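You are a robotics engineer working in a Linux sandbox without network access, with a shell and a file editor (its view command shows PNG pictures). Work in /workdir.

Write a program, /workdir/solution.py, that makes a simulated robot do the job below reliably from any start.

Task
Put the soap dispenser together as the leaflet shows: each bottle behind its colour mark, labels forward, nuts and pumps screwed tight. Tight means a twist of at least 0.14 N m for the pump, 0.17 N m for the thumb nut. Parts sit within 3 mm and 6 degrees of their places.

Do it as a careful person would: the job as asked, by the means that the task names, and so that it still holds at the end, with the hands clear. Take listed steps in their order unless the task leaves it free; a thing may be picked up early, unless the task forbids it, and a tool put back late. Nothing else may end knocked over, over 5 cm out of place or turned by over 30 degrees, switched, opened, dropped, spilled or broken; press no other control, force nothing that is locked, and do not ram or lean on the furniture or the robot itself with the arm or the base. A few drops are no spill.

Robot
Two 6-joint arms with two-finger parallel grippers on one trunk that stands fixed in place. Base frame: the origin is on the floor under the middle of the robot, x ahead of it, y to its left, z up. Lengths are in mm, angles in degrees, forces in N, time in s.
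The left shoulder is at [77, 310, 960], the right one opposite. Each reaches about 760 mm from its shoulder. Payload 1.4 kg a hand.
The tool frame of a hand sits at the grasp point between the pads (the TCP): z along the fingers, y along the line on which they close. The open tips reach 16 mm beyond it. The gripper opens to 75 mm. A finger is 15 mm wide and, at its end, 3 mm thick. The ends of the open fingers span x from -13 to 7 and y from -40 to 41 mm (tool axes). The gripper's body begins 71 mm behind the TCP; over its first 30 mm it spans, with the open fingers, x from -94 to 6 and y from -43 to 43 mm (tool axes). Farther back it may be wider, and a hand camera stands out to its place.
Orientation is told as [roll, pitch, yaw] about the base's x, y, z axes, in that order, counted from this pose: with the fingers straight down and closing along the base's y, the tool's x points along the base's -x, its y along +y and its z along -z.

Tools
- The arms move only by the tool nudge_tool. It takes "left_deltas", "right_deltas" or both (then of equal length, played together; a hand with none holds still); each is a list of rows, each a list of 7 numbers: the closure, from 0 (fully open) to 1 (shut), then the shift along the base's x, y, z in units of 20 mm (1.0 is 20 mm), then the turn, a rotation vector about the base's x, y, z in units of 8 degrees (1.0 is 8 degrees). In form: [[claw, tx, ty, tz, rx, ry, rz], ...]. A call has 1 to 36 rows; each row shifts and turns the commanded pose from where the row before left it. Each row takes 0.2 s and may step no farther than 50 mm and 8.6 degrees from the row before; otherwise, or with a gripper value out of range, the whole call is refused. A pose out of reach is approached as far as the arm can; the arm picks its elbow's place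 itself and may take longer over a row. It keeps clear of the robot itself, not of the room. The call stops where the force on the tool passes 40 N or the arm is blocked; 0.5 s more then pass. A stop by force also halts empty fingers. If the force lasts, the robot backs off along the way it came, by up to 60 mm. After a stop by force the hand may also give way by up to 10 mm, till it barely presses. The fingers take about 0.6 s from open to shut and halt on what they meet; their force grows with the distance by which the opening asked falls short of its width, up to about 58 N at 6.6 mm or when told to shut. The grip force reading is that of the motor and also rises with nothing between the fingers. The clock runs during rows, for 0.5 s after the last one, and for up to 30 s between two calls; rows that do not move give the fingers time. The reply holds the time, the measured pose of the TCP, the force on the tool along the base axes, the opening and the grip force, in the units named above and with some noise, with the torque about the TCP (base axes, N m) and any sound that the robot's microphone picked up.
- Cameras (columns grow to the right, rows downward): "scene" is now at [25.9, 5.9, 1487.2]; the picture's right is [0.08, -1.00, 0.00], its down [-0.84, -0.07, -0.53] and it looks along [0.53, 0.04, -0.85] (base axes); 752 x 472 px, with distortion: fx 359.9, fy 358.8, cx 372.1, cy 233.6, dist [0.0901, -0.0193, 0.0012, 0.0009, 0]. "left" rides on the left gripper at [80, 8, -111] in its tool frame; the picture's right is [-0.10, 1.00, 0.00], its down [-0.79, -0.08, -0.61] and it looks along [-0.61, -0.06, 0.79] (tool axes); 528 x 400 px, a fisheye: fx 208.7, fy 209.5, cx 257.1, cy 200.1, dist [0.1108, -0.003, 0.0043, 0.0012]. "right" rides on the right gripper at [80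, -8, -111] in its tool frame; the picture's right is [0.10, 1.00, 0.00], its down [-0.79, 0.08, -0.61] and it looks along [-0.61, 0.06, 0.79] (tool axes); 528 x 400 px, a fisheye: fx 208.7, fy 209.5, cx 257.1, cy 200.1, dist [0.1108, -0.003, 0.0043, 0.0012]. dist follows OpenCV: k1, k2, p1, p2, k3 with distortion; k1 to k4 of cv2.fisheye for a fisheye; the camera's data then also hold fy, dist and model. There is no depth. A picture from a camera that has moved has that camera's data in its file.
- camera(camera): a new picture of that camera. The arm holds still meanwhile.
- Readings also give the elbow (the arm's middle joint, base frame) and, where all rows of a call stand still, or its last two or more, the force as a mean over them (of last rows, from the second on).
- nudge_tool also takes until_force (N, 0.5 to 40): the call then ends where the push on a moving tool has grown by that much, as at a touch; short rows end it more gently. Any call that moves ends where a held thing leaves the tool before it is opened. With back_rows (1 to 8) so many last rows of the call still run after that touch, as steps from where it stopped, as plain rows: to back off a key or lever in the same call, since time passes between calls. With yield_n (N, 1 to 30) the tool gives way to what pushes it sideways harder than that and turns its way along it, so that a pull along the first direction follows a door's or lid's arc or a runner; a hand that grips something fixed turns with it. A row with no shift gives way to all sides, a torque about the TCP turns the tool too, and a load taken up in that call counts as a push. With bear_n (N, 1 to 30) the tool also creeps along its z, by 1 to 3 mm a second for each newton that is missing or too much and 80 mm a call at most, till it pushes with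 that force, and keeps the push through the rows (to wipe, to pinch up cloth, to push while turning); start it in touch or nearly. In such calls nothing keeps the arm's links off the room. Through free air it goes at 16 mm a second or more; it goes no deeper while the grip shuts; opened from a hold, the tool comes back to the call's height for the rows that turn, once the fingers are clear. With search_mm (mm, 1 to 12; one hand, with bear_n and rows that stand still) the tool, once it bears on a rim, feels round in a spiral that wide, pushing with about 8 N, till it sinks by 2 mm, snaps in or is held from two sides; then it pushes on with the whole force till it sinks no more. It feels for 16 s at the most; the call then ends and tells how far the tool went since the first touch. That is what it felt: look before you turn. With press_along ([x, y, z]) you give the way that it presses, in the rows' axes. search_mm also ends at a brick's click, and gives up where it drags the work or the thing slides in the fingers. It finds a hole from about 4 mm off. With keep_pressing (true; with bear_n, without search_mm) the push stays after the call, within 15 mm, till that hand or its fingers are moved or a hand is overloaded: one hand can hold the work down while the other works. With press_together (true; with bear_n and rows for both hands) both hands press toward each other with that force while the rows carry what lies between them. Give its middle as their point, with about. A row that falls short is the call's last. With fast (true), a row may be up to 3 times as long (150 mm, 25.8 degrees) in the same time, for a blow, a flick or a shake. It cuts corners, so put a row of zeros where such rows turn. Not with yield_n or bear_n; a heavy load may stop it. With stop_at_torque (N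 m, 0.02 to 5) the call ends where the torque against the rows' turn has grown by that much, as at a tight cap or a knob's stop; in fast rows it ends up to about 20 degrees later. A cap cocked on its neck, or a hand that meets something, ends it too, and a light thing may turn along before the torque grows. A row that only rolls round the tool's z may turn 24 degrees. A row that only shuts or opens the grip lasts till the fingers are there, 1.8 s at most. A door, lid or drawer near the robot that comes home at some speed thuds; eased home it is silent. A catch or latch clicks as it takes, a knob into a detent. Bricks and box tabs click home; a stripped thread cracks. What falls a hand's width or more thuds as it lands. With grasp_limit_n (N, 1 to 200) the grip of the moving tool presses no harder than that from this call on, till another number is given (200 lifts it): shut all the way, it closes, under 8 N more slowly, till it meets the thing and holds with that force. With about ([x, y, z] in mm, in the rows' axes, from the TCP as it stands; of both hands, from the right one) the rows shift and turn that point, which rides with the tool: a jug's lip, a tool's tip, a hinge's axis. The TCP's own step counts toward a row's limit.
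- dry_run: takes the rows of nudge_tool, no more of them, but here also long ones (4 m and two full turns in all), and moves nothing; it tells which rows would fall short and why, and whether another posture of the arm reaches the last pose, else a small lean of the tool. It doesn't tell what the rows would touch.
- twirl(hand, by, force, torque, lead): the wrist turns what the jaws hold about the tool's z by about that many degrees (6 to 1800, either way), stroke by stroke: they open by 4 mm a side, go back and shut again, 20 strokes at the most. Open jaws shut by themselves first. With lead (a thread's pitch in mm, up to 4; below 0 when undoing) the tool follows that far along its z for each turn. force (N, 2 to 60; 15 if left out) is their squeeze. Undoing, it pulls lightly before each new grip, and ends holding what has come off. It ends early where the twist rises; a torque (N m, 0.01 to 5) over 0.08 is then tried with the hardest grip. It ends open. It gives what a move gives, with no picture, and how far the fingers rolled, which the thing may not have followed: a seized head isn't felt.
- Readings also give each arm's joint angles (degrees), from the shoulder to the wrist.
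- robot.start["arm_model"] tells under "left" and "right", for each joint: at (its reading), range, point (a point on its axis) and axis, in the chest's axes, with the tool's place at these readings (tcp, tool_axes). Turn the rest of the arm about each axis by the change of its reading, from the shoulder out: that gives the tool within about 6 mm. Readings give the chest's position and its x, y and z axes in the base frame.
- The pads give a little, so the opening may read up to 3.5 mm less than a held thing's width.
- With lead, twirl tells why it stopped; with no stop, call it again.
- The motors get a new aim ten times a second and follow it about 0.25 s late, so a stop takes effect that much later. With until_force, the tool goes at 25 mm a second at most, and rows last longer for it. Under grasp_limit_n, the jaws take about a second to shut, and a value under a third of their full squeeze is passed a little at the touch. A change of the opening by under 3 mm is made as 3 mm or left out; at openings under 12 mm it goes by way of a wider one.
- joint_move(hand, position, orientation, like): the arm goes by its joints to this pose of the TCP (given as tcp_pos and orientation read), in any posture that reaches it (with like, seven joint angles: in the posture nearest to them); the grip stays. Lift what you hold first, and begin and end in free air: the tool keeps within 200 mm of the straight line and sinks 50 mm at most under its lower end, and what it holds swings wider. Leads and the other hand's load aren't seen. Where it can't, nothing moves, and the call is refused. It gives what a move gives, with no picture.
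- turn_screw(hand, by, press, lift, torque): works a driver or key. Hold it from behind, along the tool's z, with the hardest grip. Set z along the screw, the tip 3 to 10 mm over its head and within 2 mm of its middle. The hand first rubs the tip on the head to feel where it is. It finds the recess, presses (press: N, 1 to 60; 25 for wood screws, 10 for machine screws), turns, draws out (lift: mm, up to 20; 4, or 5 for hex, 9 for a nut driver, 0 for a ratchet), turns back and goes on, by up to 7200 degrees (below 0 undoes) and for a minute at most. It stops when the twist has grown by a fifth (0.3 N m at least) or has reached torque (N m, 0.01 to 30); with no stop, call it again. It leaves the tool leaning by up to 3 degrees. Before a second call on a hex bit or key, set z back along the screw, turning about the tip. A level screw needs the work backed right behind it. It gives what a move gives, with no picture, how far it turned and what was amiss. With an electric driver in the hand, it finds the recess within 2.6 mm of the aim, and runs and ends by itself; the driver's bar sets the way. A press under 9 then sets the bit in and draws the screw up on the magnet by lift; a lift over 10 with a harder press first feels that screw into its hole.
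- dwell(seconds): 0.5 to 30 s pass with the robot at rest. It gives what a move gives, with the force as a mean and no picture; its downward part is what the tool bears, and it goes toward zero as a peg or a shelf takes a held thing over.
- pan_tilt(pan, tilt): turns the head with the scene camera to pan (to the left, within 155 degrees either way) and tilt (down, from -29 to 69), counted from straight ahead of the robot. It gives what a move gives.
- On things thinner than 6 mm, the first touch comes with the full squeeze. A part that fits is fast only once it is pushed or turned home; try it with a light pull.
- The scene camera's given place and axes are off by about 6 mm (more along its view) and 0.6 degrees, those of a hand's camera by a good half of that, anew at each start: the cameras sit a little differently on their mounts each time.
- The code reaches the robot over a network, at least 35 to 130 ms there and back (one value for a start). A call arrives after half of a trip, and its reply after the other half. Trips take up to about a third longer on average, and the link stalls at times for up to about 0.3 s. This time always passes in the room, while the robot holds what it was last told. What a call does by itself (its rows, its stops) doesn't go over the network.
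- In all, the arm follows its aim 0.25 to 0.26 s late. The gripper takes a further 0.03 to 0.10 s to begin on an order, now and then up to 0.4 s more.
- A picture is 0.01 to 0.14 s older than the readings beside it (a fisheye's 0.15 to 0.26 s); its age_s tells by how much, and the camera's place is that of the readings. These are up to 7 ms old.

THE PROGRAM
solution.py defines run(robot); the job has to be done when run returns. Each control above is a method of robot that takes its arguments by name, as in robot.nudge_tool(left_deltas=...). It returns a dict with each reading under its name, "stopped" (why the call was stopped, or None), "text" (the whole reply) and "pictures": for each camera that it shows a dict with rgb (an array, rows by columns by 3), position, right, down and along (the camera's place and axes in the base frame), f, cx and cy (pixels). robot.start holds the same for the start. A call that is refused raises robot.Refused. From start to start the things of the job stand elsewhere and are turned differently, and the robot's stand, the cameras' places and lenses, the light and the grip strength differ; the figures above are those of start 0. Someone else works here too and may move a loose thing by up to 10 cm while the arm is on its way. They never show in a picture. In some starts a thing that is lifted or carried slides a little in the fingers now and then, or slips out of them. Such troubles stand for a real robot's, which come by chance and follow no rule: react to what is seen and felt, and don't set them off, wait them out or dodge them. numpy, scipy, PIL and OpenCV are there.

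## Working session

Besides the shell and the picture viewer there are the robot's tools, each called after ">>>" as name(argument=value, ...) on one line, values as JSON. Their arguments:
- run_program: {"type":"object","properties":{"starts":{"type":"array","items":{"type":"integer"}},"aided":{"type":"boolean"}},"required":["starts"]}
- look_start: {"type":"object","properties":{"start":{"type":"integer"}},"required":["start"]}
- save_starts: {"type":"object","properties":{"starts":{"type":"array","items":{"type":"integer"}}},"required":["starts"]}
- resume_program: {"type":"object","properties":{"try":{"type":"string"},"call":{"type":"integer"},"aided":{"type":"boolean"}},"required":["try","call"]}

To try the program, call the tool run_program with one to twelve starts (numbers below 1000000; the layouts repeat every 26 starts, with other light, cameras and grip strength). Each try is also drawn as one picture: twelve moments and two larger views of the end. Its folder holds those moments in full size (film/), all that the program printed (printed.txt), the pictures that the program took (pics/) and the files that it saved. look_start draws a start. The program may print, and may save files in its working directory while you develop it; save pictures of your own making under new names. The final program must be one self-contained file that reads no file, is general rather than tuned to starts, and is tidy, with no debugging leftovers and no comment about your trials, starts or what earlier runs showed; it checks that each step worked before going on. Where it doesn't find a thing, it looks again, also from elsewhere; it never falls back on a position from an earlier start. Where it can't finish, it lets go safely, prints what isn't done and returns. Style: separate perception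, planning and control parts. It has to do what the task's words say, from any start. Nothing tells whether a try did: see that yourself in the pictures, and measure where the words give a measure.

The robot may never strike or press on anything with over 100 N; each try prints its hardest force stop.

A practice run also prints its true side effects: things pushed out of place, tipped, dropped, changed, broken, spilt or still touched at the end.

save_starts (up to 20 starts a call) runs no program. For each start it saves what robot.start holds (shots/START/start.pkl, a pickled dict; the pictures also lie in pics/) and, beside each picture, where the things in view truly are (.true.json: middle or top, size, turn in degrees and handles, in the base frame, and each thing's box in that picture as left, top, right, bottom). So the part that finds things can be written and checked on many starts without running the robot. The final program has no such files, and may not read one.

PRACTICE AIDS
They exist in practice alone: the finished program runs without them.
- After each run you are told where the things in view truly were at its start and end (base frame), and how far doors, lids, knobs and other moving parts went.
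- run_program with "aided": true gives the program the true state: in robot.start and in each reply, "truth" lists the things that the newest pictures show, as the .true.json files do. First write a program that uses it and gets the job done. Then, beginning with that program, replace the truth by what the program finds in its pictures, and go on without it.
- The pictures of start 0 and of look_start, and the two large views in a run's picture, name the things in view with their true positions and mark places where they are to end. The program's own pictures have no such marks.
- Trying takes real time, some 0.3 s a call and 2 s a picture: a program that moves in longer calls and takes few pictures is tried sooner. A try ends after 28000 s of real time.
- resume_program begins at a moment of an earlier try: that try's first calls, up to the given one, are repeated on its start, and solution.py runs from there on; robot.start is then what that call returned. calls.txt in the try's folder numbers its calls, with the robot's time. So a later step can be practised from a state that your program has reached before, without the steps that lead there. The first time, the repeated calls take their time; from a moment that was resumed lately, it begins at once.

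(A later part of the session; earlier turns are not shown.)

```bash
cd /workdir; wc -l src/*.py; cat src/m8_hands.py
```

```text
   186 src/m1_geometry.py
   285 src/m2_shapes.py
   182 src/m3_vision.py
   274 src/m4_world.py
   388 src/m5_finder.py
   375 src/m6_plan.py
   147 src/m7_arm.py
   410 src/m8_hands.py
   394 src/m9_job.py
  2641 total
# ==================================================================================================
# Control: handling parts under the hand cameras
# ==================================================================================================

PADS = np.array([[0, -15, 8], [0, 15, 8]])        # points of the tool by which it is lined up
SWAY = (0.5, 0.2, 0.5, 0.5, 1.0, 0.5)             # how far a held part may settle in the grip unseen
SEATED = (1.0, 1.0, 1.5, 1.5, 1.5, 1.5)           # how far a part that was let go may be off
TIGHT = 0.25              # N m over the twist of free running: well above what either part needs

# A part goes in from a hover, where it is lined up so closely (mm). Each step then lowers it to a
# depth, and it has to get below a height to count as having gone in. All are counted from its seat.
Feed = namedtuple("Feed", "hover within steps")

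# A collar's way onto a neck: how far it is ahead of its seat, how high over it, and how much it is tipped.
NECK_TOP = BASE[2] + BOTTLE_TOP - THREADS["pump"].seat
HOOK_STOPS = ((-3.8, NECK_TOP + 5, 9), (-3.8, NECK_TOP - 6, 9), (5, NECK_TOP - 7, 9), (2, NECK_TOP - 10, 0), (0, -2, 0))


def circling(pose, middle, radius):
    """Poses that go twice round a small circle about a pose while they rock about the vertical."""
    angles = np.linspace(0, 4 * np.pi, 19)[1:]
    radii = radius * np.sqrt(abs(np.sin(angles / 4)))
    return [moved(r * np.cos(a), r * np.sin(a)) @ about(middle, turned(z=0.6 * r * np.sin(1.5 * a))) @ pose
            for a, r in zip(angles, radii)]


def steps_to(start, end):
    """Angles from just after the start to the end, close enough for one row each."""
    return np.linspace(start, end, 2 + int(abs(end - start) / 7.5))[1:]


class Hands:
    """Both arms: travelling, lining up, taking, feeding in and letting go."""

    def __init__(self, robot, world, watch):
        self.world, self.watch = world, watch
        self.arms = {hand: Arm(robot, world, hand) for hand in SIDE}
        self.parked = set()
        self.kinds = {name: kind_of(name) for name in ("holder", *PARTS)}     # how each part was last gripped
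        self.sources = {}         # the parent and the pose from which each part was taken
        self.failed = []          # tool poses at which a grip did not work out

    # ---- getting about

    def park(self, *hands):
        for hand in hands:
            if hand not in self.parked:
                self.arms[hand].move(plan_route(self.world, hand, parking_pose(hand)))
                self.parked.add(hand)

    def travel(self, hand, pose):
        self.park(*(other for other in SIDE if other != hand))
        route = plan_route(self.world, hand, pose)
        self.parked.discard(hand)
        self.arms[hand].move(route)

    def miss(self, name, goal, points):
        errors = carry(self.world.pose(name), points) - carry(goal, points)
        return max(length(errors[:, :2]).max(), abs(errors[:, 2]).max() / 2)

    def close_in(self, hand, name, goal, points, within):
        """Bring the tool, or the part in it, to a goal by the arm's readings."""
        for tries in range(5):
            if self.miss(name, goal, points) < within * (0.8 + 0.1 * tries):
                return
            self.arms[hand].settle(goal @ self.world.pose(hand, name))
            if tries and self.miss(name, goal, points) > 7:
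                raise Trouble(f"something holds the {hand} hand back")

    def line_up(self, hand, name, goal, points, within, *expected):
        """The same under the hand's camera. The goal is a function, as the pictures make it better known."""
        for looks in range(6):
            self.close_in(hand, name, goal(), points, within * (1 + 0.12 * looks))
            self.watch.see(hand, *expected)
            if self.miss(name, goal(), points) < within * (1 + 0.15 * looks):
                return
        raise Trouble(f"the {hand} hand could not be lined up")

    # ---- taking and letting go

    def grips(self, hand, name):
        width = self.kinds[name].width
        return max(0.4 * width, width - 5.5) < self.arms[hand].opening < width + 3

    def shut_on(self, hand, name, force):
        self.arms[hand].shut(force)
        if not self.grips(hand, name):
            raise Trouble(f"the fingers did not close on the {name}")

    def approach(self, name, take):
        """Line a hand up over a part. Returns a function that gives the tool's pose at a height over the grasp."""
        world, kind, hand = self.world, take.kind, take.hand

        def over(height):
            tool = world.pose(name) @ take.grasp
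            return moved(*way_up(tool, kind) * height) @ tool

        self.arms[hand].open(kind.opening)
        self.travel(hand, over(kind.above + 15))
        world.loosen(name, spread_on_plane(1.5, 1.5))
        self.watch.see(hand, name)
        self.line_up(hand, hand, lambda: over(kind.above), PADS, 1.8, name)
        return over

    def grip(self, name, plan):
        arm, self.kinds[name] = self.arms[plan.hand], plan.kind
        try:
            over = self.approach(name, plan)
            arm.slide(over(plan.kind.above), over(0))
            if arm.pose[2, 3] > over(0)[2, 3] + 3.5:
                arm.move([over(0)])
            if arm.pose[2, 3] > over(0)[2, 3] + 7:
                raise Trouble(f"a finger met something on its way down to the {name}")
            self.shut_on(plan.hand, name, plan.kind.force)
        except Trouble:
            self.failed.append(self.world.pose(name) @ plan.grasp)
            self.watch.suspects.add(name)
            raise

    def take(self, name, plan):
        """Grip a part and lift it. The pads square it up; along them it stays as it was met."""
        world, hand, arm = self.world, plan.hand, self.arms[plan.hand]
        self.grip(name, plan)
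        self.sources[name] = world.parent(name), world.pose(name, world.parent(name))
        along = (inverse(plan.grasp) @ world.pose(hand, name))[:3, 3] * (1, 0, 1)
        world.put(name, inverse(plan.square @ moved(*along)), (1.5, 1, 1.5, 2, 2, 2), hand)
        self.lift(hand, name)
        self.check_load(hand, name)

    def lift(self, hand, name):
        """Raise a held part, at first only a little. One that does not come off the holder is left on it."""
        world, arm = self.world, self.arms[hand]
        arm.relax()
        start, up = arm.pose[2, 3], AXES[2] - self.kinds[name].slant * arm.pose[:3, 2]
        arm.withdraw(up / up[2] * 24)
        if arm.pose[2, 3] < start + 4 and self.grips(hand, name) and is_over_holder(world, world.pose(name)):
            self.let_go(hand, name, "holder", world.pose(name, "holder"), (2, 2, 3, 2, 2, 5))
            raise Trouble(f"the {name} sticks")
        arm.withdraw(up / up[2] * (start + self.kinds[name].lift - arm.pose[2, 3]))

    def check_load(self, hand, name, *expected):
        if not self.grips(hand, name):
            raise Trouble(f"the {name} slipped out")
        self.world.loosen(name, SWAY)
        self.watch.see(hand, name, *expected)

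    def bring(self, hand, name, pose):
        """Carry a part to a pose near the holder, and look there."""
        self.travel(hand, pose @ self.world.pose(hand, name))
        self.world.loosen("holder", spread_on_plane(0.7, 0.3))
        self.check_load(hand, name, "holder")

    def shift(self, hand, name, start, end, step=4.0):
        grip = self.world.pose(hand, name)
        self.arms[hand].slide(start @ grip, end @ grip, step, free=False)

    def let_go(self, hand, name, parent, pose, spread=SEATED):
        """Open the fingers, believe the part to have this pose on its parent, and draw back."""
        arm, kind = self.arms[hand], self.kinds[name]
        arm.relax()
        arm.open(kind.opening)
        self.world.put(name, pose, spread, parent)
        arm.withdraw(way_up(arm.pose, kind) * (kind.above + 17))

    def put_down(self, hand, name, parent, pose):
        """Carry a part to where it rests with this pose on a parent, and leave it there."""
        world, height = self.world, self.kinds[name].lift

        def over(height):
            return moved(z=height) @ world.pose(parent) @ pose

        self.travel(hand, over(height) @ world.pose(hand, name))
        self.line_up(hand, name, lambda: over(height), world.shapes[name].points, 3)
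        self.shift(hand, name, over(height), over(-2))
        self.let_go(hand, name, parent, pose, (3, 3, 1, 2, 2, 3))

    def rub(self, name, take):
        """Press on a part with the fingertips and circle, so that it finds its recess."""
        arm, over = self.arms[take.hand], self.approach(name, take)
        arm.slide(over(take.kind.above), over(-8), free=False)
        arm.move(circling(over(-8), over(0)[:3, 3], 9), free=False)
        arm.withdraw(way_up(arm.pose, take.kind) * (take.kind.above + 25))
        self.world.loosen(name, (2, 2, 2, 4, 1.5, 1))

    def drag(self, plan):
        """Slide the holder by one of its walls, taking some of its weight off the table."""
        world, arm, kind = self.world, self.arms[plan.hand], KINDS["holder"]
        self.grip("holder", plan)
        grip, goal = world.pose(plan.hand, "holder"), plan.way.seat
        sent, aim = moved(z=kind.lift) @ world.pose("holder"), moved(z=kind.lift) @ goal
        arm.slide(arm.pose, sent @ grip, free=False)
        try:
            for _ in range(3):
                arm.slide(sent @ grip, aim @ grip, 6, free=False)
                now, sent = arm.pose @ inverse(grip), aim
                shift, turn = np.clip(goal[:2, 3] - now[:2, 3], -12, 12), np.clip(wrap(heading(goal) - heading(now)), -5, 5)
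                if length(shift) < 5 and abs(turn) < 3:
                    break
                aim = moved(*shift) @ aim @ turned(z=turn)
            arm.slide(sent @ grip, upright(*now[:2, 3], TABLE - 2, heading(now)) @ grip, free=False)
        finally:
            now = arm.pose @ inverse(grip)
            world.put("holder", upright(*now[:2, 3], TABLE, heading(now)), spread_on_plane(4, 3))
        self.let_go(plan.hand, "holder", None, world.pose("holder"), spread_on_plane(4, 3))
        self.watch.see(plan.hand, "holder")

    # ---- feeding parts in

    def feed(self, hand, name, seat, points, feed):
        """Lower a held part into its seat (a function, as the seat's pose keeps being learnt)."""
        def over(height):
            return moved(z=height) @ seat()

        def goes_in(depth, entered):
            for radius in (0, 1.2, 2.4, 3.6):
                if radius:
                    tool = over(depth - 5 * radius) @ self.world.pose(hand, name)
                    self.arms[hand].move(circling(tool, seat()[:3, 3], radius), free=False)
                self.check_load(hand, name, "holder")
                off = carry(self.world.pose(name), points) - carry(seat(), points)
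                if length(off[:, :2]).min() > 2.5 + 2 * feed.within:      # it is sliding off
                    return False
                if off[:, 2].max() < entered:
                    return True
            return False

        for _ in range(4):
            self.line_up(hand, name, lambda: over(feed.hover), points, feed.within, name, "holder")
            height = feed.hover
            for depth, entered in feed.steps:
                self.shift(hand, name, over(height), over(depth))
                height = depth
                if not goes_in(depth, entered):
                    break
            else:
                return
            self.shift(hand, name, over(height), over(feed.hover))
        raise Trouble(f"the {name} would not go in")

    def hook_on(self, hand, name, seat):
        """Put a pump's collar over a neck. It comes down tipped, so its low side catches on the neck and centres it."""
        axis = self.world.pose(hand)[:3, 1]

        def stop(ahead, height, tip):
            tipped = about(seat()[:3, 3], turned(*-tip * axis)) @ seat()
            return moved(*ahead * np.cross(axis, AXES[2])) @ moved(z=height) @ tipped

        for _ in range(5):
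            self.line_up(hand, name, lambda: stop(*HOOK_STOPS[0]), np.zeros((1, 3)), 1.4, name, "holder")
            for a, b in zip(HOOK_STOPS, HOOK_STOPS[1:]):
                self.shift(hand, name, stop(*a), stop(*b), 3)
            self.check_load(hand, name, "holder")
            if self.world.pose(name)[2, 3] < stop(0, NECK_TOP - 5.5, 0)[2, 3]:
                return
            self.shift(hand, name, stop(*HOOK_STOPS[-1]), stop(0, NECK_TOP + 8, 0))
        raise Trouble(f"the {name} would not go over the neck")

    def leave_on_thread(self, hand, name, seat, depth, angle):
        """Turn a part that is pressed on its thread by this angle, and let go."""
        world, grip = self.world, self.world.pose(hand, name)
        if angle:
            self.arms[hand].move([moved(z=depth) @ seat @ turned(z=-turn) @ grip for turn in steps_to(0, angle)], False)
        pose = inverse(world.pose("holder")) @ moved(z=THREADS[family(name)].start) @ seat
        self.let_go(hand, name, "holder", upright(*pose[:3, 3], heading(world.pose(name, "holder"))), (1, 1, 1.5, 1, 1, 5))

    # ---- getting out of trouble

    def put_back(self, hand, name):
        """Return a held part to where it was taken from."""
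        if self.world.pose(name)[2, 3] < self.world.pose("holder")[2, 3] + 125 + self.kinds[name].lift:
            self.lift(hand, name)
        self.put_down(hand, name, *self.sources[name])

    def set_down(self, hand, name):
        """Lower a held part until it touches something, and let go."""
        arm = self.arms[hand]
        goal = arm.pose
        while arm.pose[2, 3] - goal[2, 3] < 9 and goal[2, 3] > TABLE:
            goal = moved(z=-8) @ goal
            arm.move([goal], free=False)
        self.let_go(hand, name, None, self.world.pose(name))
        self.watch.suspects.add(name)

    def clear(self):
        """Whatever the hands were doing, leave them empty and parked."""
        world = self.world
        for hand, arm in self.arms.items():
            name = world.held(hand)
            for release in (self.put_back, self.set_down):
                if name and world.held(hand) and self.grips(hand, name):
                    with contextlib.suppress(Trouble):
                        release(hand, name)
            if world.held(hand):
                self.watch.lose(name)
            if arm.closure == 1:
                arm.relax()
                arm.open(arm.opening + 16)
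            if hand not in self.parked:
                arm.withdraw((0, 0, 50))
        self.park(*SIDE)


class Screwing:
    """Turns a nut or a pump that stands on its thread, stroke by stroke."""

    def __init__(self, hands, name):
        self.hands, self.world, self.name = hands, hands.world, name
        self.kind, self.thread = kind_of(name), THREADS[family(name)]
        self.hand, self.tilt, self.first, self.last = choose_strokes(self.world, name)
        self.arm, self.hover = hands.arms[self.hand], max(self.thread.rise, self.kind.above)
        self.yaw = None           # of the hand, once it is at the part
        self.free_twists = [0.08]

    @property
    def height(self):
        """How far the part still is over its seat."""
        return self.world.pose(self.name, "holder")[2, 3] - self.thread.seat

    def _around(self, yaw, rise=0.0):
        point = self.world.pose(self.name)[:3, 3] + (0, 0, self.thread.grip + rise)
        return grasp_pose(point, yaw, self.tilt, self.thread.pad)

    def _grip_yaw(self, end, sense):
        """The yaw nearest to one end of the strokes at which a nozzle lies in the gap between the fingers."""
        if self.world.shapes[self.name].period == 1:
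            return end
        off = wrap(sense * (heading(self.world.pose(self.name)) + 90 - end) - 75, 180) + 75
        return end + sense * max(0.0, off - 15)

    def _grip(self, yaw, force):
        hands, arm, rise = self.hands, self.arm, self.thread.rise
        if self.yaw is None:
            rise = self.hover
            arm.open(self.kind.opening)
            hands.travel(self.hand, self._around(yaw, rise + 5))
            hands.watch.see(self.hand, self.name)
        else:
            if rise:
                arm.slide(self._around(self.yaw), self._around(self.yaw, rise), 8)
            arm.move([self._around(turn, rise) for turn in steps_to(self.yaw, yaw)])
        if rise:
            hands.line_up(self.hand, self.hand, lambda: self._around(yaw, rise), PADS, 2.2)
            arm.slide(self._around(yaw, rise), self._around(yaw), 6)
        hands.close_in(self.hand, self.hand, self._around(yaw), PADS, 4)
        hands.shut_on(self.hand, self.name, force)
        self.yaw = yaw

    def _release(self):
        self.arm.relax()
        self.arm.open(self.kind.opening)
        self.hands.watch.see(self.hand)

    def _believe_turned(self, angle, sunk, spread):
        pose = moved(z=-sunk) @ self.world.pose(self.name, "holder") @ turned(z=angle)
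        self.world.put(self.name, pose, spread, "holder")

    def point(self, goal):
        """Raise a part that has not been turned yet off its thread, and set it back with this yaw in the holder."""
        for _ in range(3):
            turn = wrap(goal - heading(self.world.pose(self.name, "holder")))
            if abs(turn) < 3:
                return
            self._grip(self._grip_yaw(self.last, 1) if turn > 0 else self._grip_yaw(self.first, -1), self.kind.force)
            start, end = self.yaw, np.clip(self.yaw + turn, self.last, self.first)
            self.arm.relax()
            self.arm.move([*(self._around(start, z) for z in (2, 4, 6, 7, 7)),
                           *(self._around(yaw, 7) for yaw in steps_to(start, end)),
                           *(self._around(end, z) for z in (7, 5, 3, 1, -1, -3))], free=False)
            self.yaw = end
            self._believe_turned(end - start, 0, (0.5, 0.5, 0.5, 0.5, 0.5, 5))
            self._release()

    def tighten(self):
        """Screw the part down until it resists with the twist that counts as tight."""
        force = 32.0
        for count in range(int(16 / self.thread.pitch) + 6):
            self._grip(self._grip_yaw(self.first, -1), force)
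            twists = self._stroke(1 if count else self.thread.press)
            self._release()
            if self.height < 1.2 and (twists > TIGHT).sum() > 1:
                self.arm.withdraw((0, 0, self.hover + 8))
                return
            if (twists > TIGHT / 2).sum() > 1:
                if force > 50:
                    break
                force += 10
        raise Trouble(f"the {self.name} did not come tight")

    def _stroke(self, press):
        """Turn clockwise, aiming so much too low, in small chunks near the seat. Returns the twists met."""
        arm, thread, start = self.arm, self.thread, self.yaw
        if press > 1:
            arm.slide(self._around(start), self._around(start, -press), 2, free=False)
        descent = thread.pitch / 360
        free_run = (self.height - 0.7 - 0.4 * thread.pitch) / descent
        followed, twists = 0.0, np.zeros(0)
        while self.yaw > self.last + 2 and (twists > TIGHT).sum() < 2:
            left = free_run - (start - self.yaw)
            free = left > 2 * thread.chunk
            end = max(self.last, self.yaw - (min(90.0, left) if free else thread.chunk / (1 + 0.7 * (twists > TIGHT).any())))
            arm.move([self._around(turn, (turn - start) * descent - press) for turn in steps_to(self.yaw, end)], free=False)
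            twists = np.append(twists, arm.twist - np.median(self.free_twists))
            if free and twists[-1] < TIGHT:
                self.free_twists.append(arm.twist)
            followed += (self.yaw - end) * (twists[-1] < TIGHT)
            self.yaw = end
        self._believe_turned(-followed, followed * descent, (0.5, 0.5, 0.3 * thread.pitch, 0.3, 0.3, 6))
        return twists
```

```bash
cd /workdir; cat src/m9_job.py; cat tmp/e25.py
```

```text
# ==================================================================================================
# Planning: the job
# ==================================================================================================

TRIES = 8                 # at each step
HEAD_PANS, HEAD_TILT = (12, -12, 34), 58
USUAL_MARGIN, RESCUE_MARGIN = 6.0, 2.0        # the room that a hand needs as it takes a part
SURE = 0.975              # the odds at which a label's side counts as known

BOTTLE_FEED = Feed(35, 1.5, ((16, 23), (-2, 5)))
PLATE_FEED = Feed(28, 1.2, ((15, 21.5), (-1, 9)))
NUT_FEED = Feed(13, 0.7, ((-1, 8.4),))
TUBE_FEED = Feed(NECK_TOP + TUBE + 8, 2.5, ((NECK_TOP + TUBE - 16, NECK_TOP + TUBE - 6),))
NUT_START = 60.0          # a turn that makes a nut's thread hold
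NOZZLE_START = 3.0        # a pump is tight after two turns and this much more
PAN_LEAN = 16.0
PAN_SLIDES = ((3.0, -5, -4, -6), (3.0, 12, -4, -6), (-1.0, 8, -4, -5), (-0.5, 4, 19, -6))    # arguments of tipped_pan


def tipped_pan(end, pitch, along, forward, up):
    """The pan in the holder's frame, tipped onto the front corner at one end and shifted toward that corner."""
    tipped = about((end * PAN[0], -PAN[1], 0), turned(x=PAN_LEAN) @ turned(y=end * pitch))
    return moved(end * along, PAN_Y - forward, BASE[2] + up) @ tipped


class Job:
    """The leaflet's steps. Each one first looks at how far it has got, so it can be tried again."""

    def __init__(self, robot):
        self.robot, self.world = robot, World(robot.start)
        self.watch = Watch(robot, self.world)
        self.hands = Hands(robot, self.world, self.watch)

    def steps(self):
        """What to do, by which method, and with which arguments."""
        return [("find the parts", self.get_acquainted), ("stand the holder within reach", self.stand_holder),
                *((f"put the {name} in", self.fit_bottle, name) for name in ("green bottle", "white bottle", "orange bottle")),
                ("put the lock plate on", self.fit_plate),
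                *((f"screw the {name} on", self.fit_nut, name) for name in NUTS),
                *((f"screw the {name} on", self.fit_pump, name) for name in PUMPS),
                ("put the drip pan in", self.fit_pan), ("check the dispenser", self.check)]

    def run(self):
        steps = self.steps()
        while steps and self.attempt(*steps[0]):
            steps.pop(0)
        print("Not done: " + "; ".join(step[0] for step in steps) if steps else "The dispenser is put together.")

    def attempt(self, what, method, *arguments):
        for tries in range(TRIES):
            try:
                if tries:
                    self.hands.clear()
                    self.watch.survey()
                method(*arguments)
                return True
            except (Trouble, self.robot.Refused) as trouble:
                print(f"Could not {what}: {trouble}.")
        with contextlib.suppress(Trouble, self.robot.Refused):
            self.hands.clear()
        return False

    # ---- looking

    def look_from(self, hand, place, worth):
        """Go to the view that is worth most. Returns whether there was one."""
        tool = choose_view(self.watch, hand, place, worth)
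        if tool is not None:
            self.hands.travel(hand, tool)
            self.hands.arms[hand].open(FULL_OPENING)
        return tool is not None

    def locate(self, *names):
        """Search for the strays, and for those of these things whose place is not known."""
        world, strays = self.world, self.watch.strays
        while strays:
            self.search_near(strays[0], world.pose(strays[0])[:3, 3])
            strays.pop(0)
        for pan in HEAD_PANS:
            if not world.shapes.keys() >= set(names):
                self.hands.park(*SIDE)
                self.robot.pan_tilt(pan=pan, tilt=HEAD_TILT)
                self.watch.survey()
        for name in names:
            places = [world.pose(other)[:3, 3] for other in world.shapes if other not in PARTS and name in PARTS]
            if name not in world.shapes and not any(self.search_near(name, place) for place in places):
                raise Trouble(f"the {name} is nowhere to be seen")

    def search_near(self, name, place):
        """Look at the surroundings of a place from several sides, until they show a part. Returns whether they did."""
        world, hand = self.world, nearest_hand(place)
        across = np.linspace(-STRAY, STRAY, 15)
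        points = grid(place[0] + across, place[1] + across, [TABLE + 20])
        wanted, views = np.exp(-(length(points[:, :2] - place[:2]) / STRAY) ** 2), []

        def shown(view):
            return (view.free[view.index(view.project(points))] > 0) & view.unhidden(points, world.solids())

        def worth(view):
            apart = min([120, *(length(view.pose[:3, 3] - other.pose[:3, 3]) for other in views)])
            return (view.tool[2, 3] > CRUISE) and apart * wanted[shown(view)].sum()

        self.hands.park(*SIDE)
        for camera in ("scene", hand, hand, hand, hand, hand):
            if camera == "scene" or self.look_from(hand, place, worth):
                views.append(self.watch.picture(camera))
                self.watch.learn(views[-1])
                wanted[shown(views[-1])] /= 2
            if len(views) in (4, 6) and self.watch.search_stray(views, name, place):
                return True
        return False

    def get_acquainted(self):
        """Find the parts, then let each hand look at those on its side, which calibrates its arm."""
        self.locate("holder")
        places = [self.world.pose(name)[:3, 3] for name in self.world.shapes]
        for hand in ("right", "left"):
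            middle = np.mean([place for place in places if nearest_hand(place) == hand] or places, 0)
            radius = np.clip(length(middle[:2] - shoulder(hand)[:2]) - 50, 280, 390)
            point, good = from_polar(hand, (radius, bearing(hand, middle), 950, 0, 0, 0))[:3, 3], 0
            for spin in (-45, 45, 0, -80, 80):
                if good < 2:
                    self.hands.travel(hand, viewing_pose(hand, point, 10, spin))
                    good += len(self.watch.see(hand)) > 1
            if good < 2:
                raise Trouble(f"the {hand} camera does not show the parts")
        with contextlib.suppress(Trouble):
            self.locate("bottle board", "pump board")

    def read_label(self, name):
        """The side of a bottle that bears its label. Looks from as many places as that takes."""
        world, labels = self.world, self.watch.labels

        def worth(view):
            odds, total = label_odds(labels[name]), 0.0
            for k in np.flatnonzero(odds > 0.01):
                sharpness = label_pixels(view, world.pose(name) @ turned(z=90 * k), others)[1]
                total += odds[k] * np.clip(sharpness - 0.22, 0, 0.4)
            return total and total * view.outline(world.shapes[name], world.pose(name)).share

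        for _ in range(6):
            place, others = world.pose(name)[:3, 3], world.solids(name)
            if label_odds(labels[name]).max() > SURE or not self.look_from(nearest_hand(place), place, worth):
                break
            self.watch.see(nearest_hand(place), name)
        return int(labels[name].argmax())

    def inspect(self, hand, name):
        """Look at a part once more, from a side that differs from where the hand's camera is now."""
        world, pose = self.world, self.world.pose(name)
        before, others = world.pose(hand + " camera")[:3, 3] - pose[:3, 3], world.solids(name)

        def worth(view):
            sight = view.pose[:3, 3] - pose[:3, 3]
            apart = length(np.cross(sight, before)) / length(sight) / length(before)
            return apart * view.outline(world.shapes[name], pose, others).share / length(sight)

        if self.look_from(hand, pose[:3, 3], worth):
            self.watch.see(hand, name)

    def sits(self, name, seat, across=2.7, up=1.5, tilt=3.0):
        """Whether a part is on the holder, close to a seat that is given in the holder's frame."""
        if name not in self.world.shapes or self.world.parent(name) != "holder":
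            return False
        off, period = inverse(seat) @ self.world.pose(name, "holder"), self.world.shapes[name].period
        turn = wrap(heading(off), 360 if name in MARKS else period)
        return length(off[:2, 3]) < across and abs(off[2, 3]) < up and lean(off) < tilt and abs(turn) < 5.5

    def rest(self, name, seat):
        """Having seen that a part sits, believe that it lies flat at its seat's height."""
        pose = self.world.pose(name, "holder")
        self.world.put(name, upright(*pose[:2, 3], seat[2, 3], heading(pose)), spread_on_plane(0.5, 0.5), "holder")

    # ---- getting hold of parts

    def plan(self, name, ways):
        """How to take a part along one of these ways. One that lies awkwardly is first put down elsewhere."""
        usual = [kind_of(name)]
        for _ in range(5):
            choices = [usual] if self.world.pose(name)[2, 2] > np.cos(10 * DEGREE) else []
            if name not in (*MARKS, *NUTS):
                choices.append(usual + RESCUES[family(name)])
            for kinds in choices:
                plan = choose_grasp(self.world, name, ways, kinds, USUAL_MARGIN, self.hands.failed)
                if plan:
                    return plan
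            self.rearrange(name)
        raise Trouble(f"no hand can take the {name} to its place")

    def rearrange(self, name):
        """Put a part down on a free place, upright if that can be done in one move."""
        ways = resting_ways(self.world, name)
        plan = choose_grasp(self.world, name, ways, RESCUES[family(name)], RESCUE_MARGIN, self.hands.failed)
        if plan is None:
            raise Trouble(f"no hand can get at the {name}")
        self.hands.take(name, plan)
        self.hands.put_down(plan.hand, name, None, plan.way.seat)
        self.watch.lose(name)
        self.locate(name)

    # ---- the steps

    def stand_holder(self):
        world = self.world
        for _ in range(3):
            self.locate("holder")
            pose, goal = world.pose("holder"), choose_holder_place(world)
            now, then = reach_margin(np.array([(*T[:2, 3], heading(T)) for T in (pose, goal)]))
            if now > 3 or then < now + 10:
                return
            way = Way(goal, [blend(pose, goal, share) for share in (0.5, 1)], 0)
            plan = choose_grasp(world, "holder", [way], [kind_of("holder")], RESCUE_MARGIN, self.hands.failed)
            if plan is None:
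                raise Trouble("no hand can take the holder")
            self.hands.drag(plan)

    def ways_to(self, seat, heights, cost=0.0):
        """The way straight down to a seat that is given in the holder's frame."""
        return Way(seat, [moved(z=z) @ self.world.pose("holder") @ seat for z in heights], cost)

    def bottle_ways(self, name, side):
        """Into the pocket from its front or back. A wrong turn is a stopgap, to be put right by a second grasp."""
        ways = []
        for k in range(4):
            seat = moved(MARKS[name], ROW, BASE[2]) @ turned(z=-90 * k)
            if k == side or not self.sits(name, seat):
                down = self.ways_to(seat, (BOTTLE_FEED.hover + 8, 0), 0 if k == side else 60 + 10 * ((k - side) % 2 == 0))
                ways += [down._replace(poses=[self.world.pose("holder") @ moved(0, y, BOTTLE_FEED.hover + 14) @ seat,
                                              *down.poses]) for y in (-65, 65)]
        return sorted(ways, key=lambda way: way.cost)

    def fit_bottle(self, name):
        world, hands = self.world, self.hands
        self.locate("holder", name)
        for _ in range(6):
            if lean(world.pose(name)) > 30:
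                self.rearrange(name)
                continue
            side = self.read_label(name)
            seat = moved(MARKS[name], ROW, BASE[2]) @ turned(z=-90 * side)
            if self.sits(name, seat):
                self.rest(name, seat)
                return
            plan = self.plan(name, self.bottle_ways(name, side))
            in_pocket = length((inverse(seat) @ world.pose(name, "holder"))[:2, 3]) < 10
            hand, entry = plan.hand, inverse(world.pose("holder")) @ plan.way.poses[0]
            hands.take(name, plan)
            if in_pocket:
                out = upright(*entry[:3, 3], heading(world.pose(name, "holder")))
                hands.shift(hand, name, world.pose(name), world.pose("holder") @ out, 8)
            hands.bring(hand, name, world.pose("holder") @ entry)
            if self.watch.labels[name].argmax() != side:
                raise Trouble("its label is on another side")
            hover = moved(z=BOTTLE_FEED.hover + 6) @ plan.way.seat
            hands.shift(hand, name, world.pose("holder") @ entry, world.pose("holder") @ hover, 8)
            hands.feed(hand, name, lambda: world.pose("holder") @ plan.way.seat, grid([-20, 20], [-20, 20], [0]), BOTTLE_FEED)
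            hands.let_go(hand, name, "holder", plan.way.seat)
            self.watch.see(hand, name)
        raise Trouble("it does not sit as it should")

    def fit_plate(self):
        world, hands, seat = self.world, self.hands, moved(0, ROW, POST_TOP)
        self.locate("holder", "plate")
        if not self.sits("plate", seat, up=3, tilt=5):
            for name in MARKS:
                self.fit_bottle(name)
            plan = self.plan("plate", [self.ways_to(seat @ turned(z=yaw), (45, 0)) for yaw in (0, 180)])
            hands.take("plate", plan)
            hands.bring(plan.hand, "plate", moved(z=45) @ world.pose("holder") @ plan.way.seat)
            hands.feed(plan.hand, "plate", lambda: world.pose("holder") @ plan.way.seat,
                       grid([-POST, POST], [0], [0]), PLATE_FEED)
            hands.let_go(plan.hand, "plate", "holder", moved(z=1) @ plan.way.seat, (1, 1, 2.5, 2, 1.5, 1))
            self.watch.see(plan.hand, "plate")
            if not self.sits("plate", seat, up=3, tilt=5):
                self.inspect(plan.hand, "plate")
            if not self.sits("plate", seat, up=3, tilt=5):
                raise Trouble("it does not lie on the posts")
        self.rest("plate", seat)
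        self.watch.fixed.update(MARKS)

    def is_threaded(self, name, axis, highest):
        """Whether a part stands on a thread whose seat is given in the holder's frame."""
        if name not in self.world.shapes or self.world.parent(name) != "holder":
            return False
        off = inverse(axis) @ self.world.pose(name, "holder")
        return length(off[:2, 3]) < 2.7 and -1.5 < off[2, 3] < highest and lean(off) < 5

    def fit_nut(self, name):
        world, hands = self.world, self.hands
        seat = moved(POST * (2 * NUTS.index(name) - 1), ROW, THREADS["nut"].seat)
        self.locate("holder", name)
        if not self.is_threaded(name, seat, 8.4):
            ways = [self.ways_to(seat @ turned(z=yaw), (30, 0)) for yaw in range(0, 360, 10)]
            ways = [way._replace(poses=[*way.poses, way.poses[-1] @ turned(z=-NUT_START)]) for way in ways]
            plan = self.plan(name, ways)
            hands.take(name, plan)
            hands.bring(plan.hand, name, moved(z=30) @ world.pose("holder") @ plan.way.seat)
            hands.feed(plan.hand, name, lambda: world.pose("holder") @ plan.way.seat, np.zeros((1, 3)), NUT_FEED)
            hands.leave_on_thread(plan.hand, name, world.pose("holder") @ plan.way.seat, NUT_FEED.steps[-1][0], NUT_START)
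            self.watch.see(plan.hand, name)
            if not self.is_threaded(name, seat, 8.4):
                raise Trouble("it did not take the thread")
        Screwing(hands, name).tighten()
        self.rest(name, seat)
        self.watch.fixed.update(("plate", name))

    def neck_seat(self, bottle, yaw=0.0):
        """Where a pump sits on a bottle, in the holder's frame."""
        return upright(*carry(self.world.pose(bottle, "holder"), (0, 0, SHOULDER))[:2], THREADS["pump"].seat, yaw)

    def fit_pump(self, name):
        """The pumps go on from the bottle farthest from their board, so the hand need not reach over one."""
        world, hands = self.world, self.hands
        self.locate("holder", name, *MARKS)
        bottle = next((bottle for bottle in MARKS if self.is_threaded(name, self.neck_seat(bottle), 11)), None)
        if bottle is None:
            bare = [bottle for bottle in MARKS
                    if not any(self.is_threaded(pump, self.neck_seat(bottle), 11) for pump in PUMPS)]
            bottle = max(bare, key=lambda bottle: length(world.pose(bottle)[:3, 3] - shoulder("right")))
            plan = self.plan(name, [self.ways_to(self.neck_seat(bottle, -yaw), (TUBE_FEED.hover + 6, 0), yaw / 60)
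                                    for yaw in range(10, 360, 10)])

            def seat():
                return world.pose("holder") @ self.neck_seat(bottle, heading(plan.way.seat))

            hands.take(name, plan)
            hands.bring(plan.hand, name, moved(z=TUBE_FEED.hover + 6) @ seat())
            hands.feed(plan.hand, name, seat, np.array([(0, 0, -TUBE), (0, 0, 0)]), TUBE_FEED)
            hands.shift(plan.hand, name, moved(z=TUBE_FEED.steps[-1][0]) @ seat(), moved(z=NECK_TOP + 9) @ seat(), 6)
            hands.hook_on(plan.hand, name, seat)
            hands.leave_on_thread(plan.hand, name, seat(), 0, 0)
            world.loosen(bottle, spread_on_plane(0.5, 1.5))
            self.watch.see(plan.hand, name)
            if not self.is_threaded(name, self.neck_seat(bottle), 11):
                raise Trouble("it does not stand on the neck")
        screwing = Screwing(hands, name)
        if screwing.height > 5.5:
            screwing.point(NOZZLE_START)
        world.loosen(bottle, spread_on_plane(0.5, 1.5))
        screwing.tighten()
        world.loosen(bottle, spread_on_plane(0.5, 1.5))
        self.watch.fixed.add(name)

    def fit_pan(self):
        """A pan that seems to have an edge on its rim is rubbed home. After that, a doubt counts for less."""
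        world, seat = self.world, moved(0, PAN_Y, BASE[2])
        self.locate("holder", "pan")
        if not self.sits("pan", seat, across=8, up=5, tilt=12):
            self.lay_pan()
        for highest in (2.3, 3.0, 3.6):
            corners = carry(world.pose("pan", "holder"), grid([-1, 1], [-1, 1], [0]) * PAN)
            if self.sits("pan", seat, across=3.5, up=3, tilt=6) and corners[:, 2].max() < BASE[2] + highest:
                return
            for take in takes(world, "pan", [PAN_RUB])[:1]:
                self.hands.rub("pan", take)
                self.watch.see(take.hand, "pan")
                self.inspect(take.hand, "pan")
        raise Trouble("it does not lie in its rim")

    def lay_pan(self):
        """The bottles leave room only for a leaning hand. So the pan is set down on a corner, slid against
        the rim's end, laid on its front edge, slid against the rim's front, and let go."""
        world, hands = self.world, self.hands
        ways = [self.ways_to(tipped_pan(end, *PAN_SLIDES[0][:3], 0) @ turned(z=yaw), (0,)) for end in (-1, 1) for yaw in (0, 180)]
        ways = [way._replace(poses=[world.pose("holder") @ moved(0, -18, 45) @ way.seat, *way.poses]) for way in ways]
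        plan = self.plan("pan", ways)
        hand, landing = plan.hand, plan.way.seat
        end, flip = np.sign(landing[0, 2]), turned(z=180 * (landing[0, 0] < 0))

        def over(y, z):
            return world.pose("holder") @ moved(0, y, z) @ landing

        hands.take("pan", plan)
        hands.bring(hand, "pan", over(-18, 45))
        hands.shift(hand, "pan", over(-18, 45), over(-5, 18), 6)
        hands.line_up(hand, "pan", lambda: over(-1, 12), grid([-1, 1], [0], [0]) * PAN, 1.8, "pan", "holder")
        stops = [over(-1, 12), *(world.pose("holder") @ tipped_pan(end, *slide) @ flip for slide in PAN_SLIDES)]
        for a, b in zip(stops, stops[1:]):
            hands.shift(hand, "pan", a, b, 3)
        hands.check_load(hand, "pan")
        hands.let_go(hand, "pan", "holder", moved(0, PAN_Y, BASE[2] + 1) @ flip, (2, 2, 2, 4, 1.5, 1))
        self.watch.see(hand, "pan")
        self.inspect(hand, "pan")

    def check(self):
        self.hands.park(*SIDE)
        gone = self.watch.learn(self.watch.picture("scene"))[1]
        amiss = [name for name in gone if not name.endswith("board")]
        if amiss:
            raise Trouble("the head camera does not show in place: " + ", ".join(amiss))


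def run(robot):
    Job(robot).run()
# practice only: ways to point the nozzle
TRIES=3
_steps=Job.steps
Job.steps=lambda s:[x for i,x in enumerate(_steps(s)) if i in (0,1,2,3,4,8,9,10)]
def point(self,goal):
    v=(PUMPS.index(self.name)+int(abs(SPY[0].start['left_tcp_pos'][0]*10)))%3;note('point',self.name,self.hand,self.tilt);note('VARIANT',v);arm=self.arm
    if v==1:
        self._grip(self._grip_yaw(self.first,-1),self.kind.force);a=self.yaw;b=max(self.last,a-40)
        arm.move([self._around(a,-3),self._around(a,-6),self._around(a,-6)]+[self._around(y,-6) for y in steps_to(a,b)],False);self.yaw=b
        self._believe_turned(b-a,0,(.5,.5,.5,.5,.5,5));self._release()
    for k in range(4):
        turn=(goal-heading(self.world.pose(self.name,'holder'))+8)%360-8
        if turn<3.5: return
        self._grip(self._grip_yaw(self.last,1),self.kind.force);a,b=self.yaw,min(self.yaw+turn,self.first)
        z=3 if v==2 else -2
        arm.relax();z0=arm.pose[2,3]
        arm.move([self._around(a,z)]+[self._around(y,z) for y in steps_to(a,b)],False);note('  rose',arm.pose[2,3]-z0,'F',arm.reply[self.hand+'_force'][2])
        if v==2: arm.move([self._around(b,z) for z in (1,-1,-3)],False)
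        self.yaw=b;self._believe_turned(b-a,0,(.5,.5,.5,.5,.5,5));self._release()
Screwing.point=point
```

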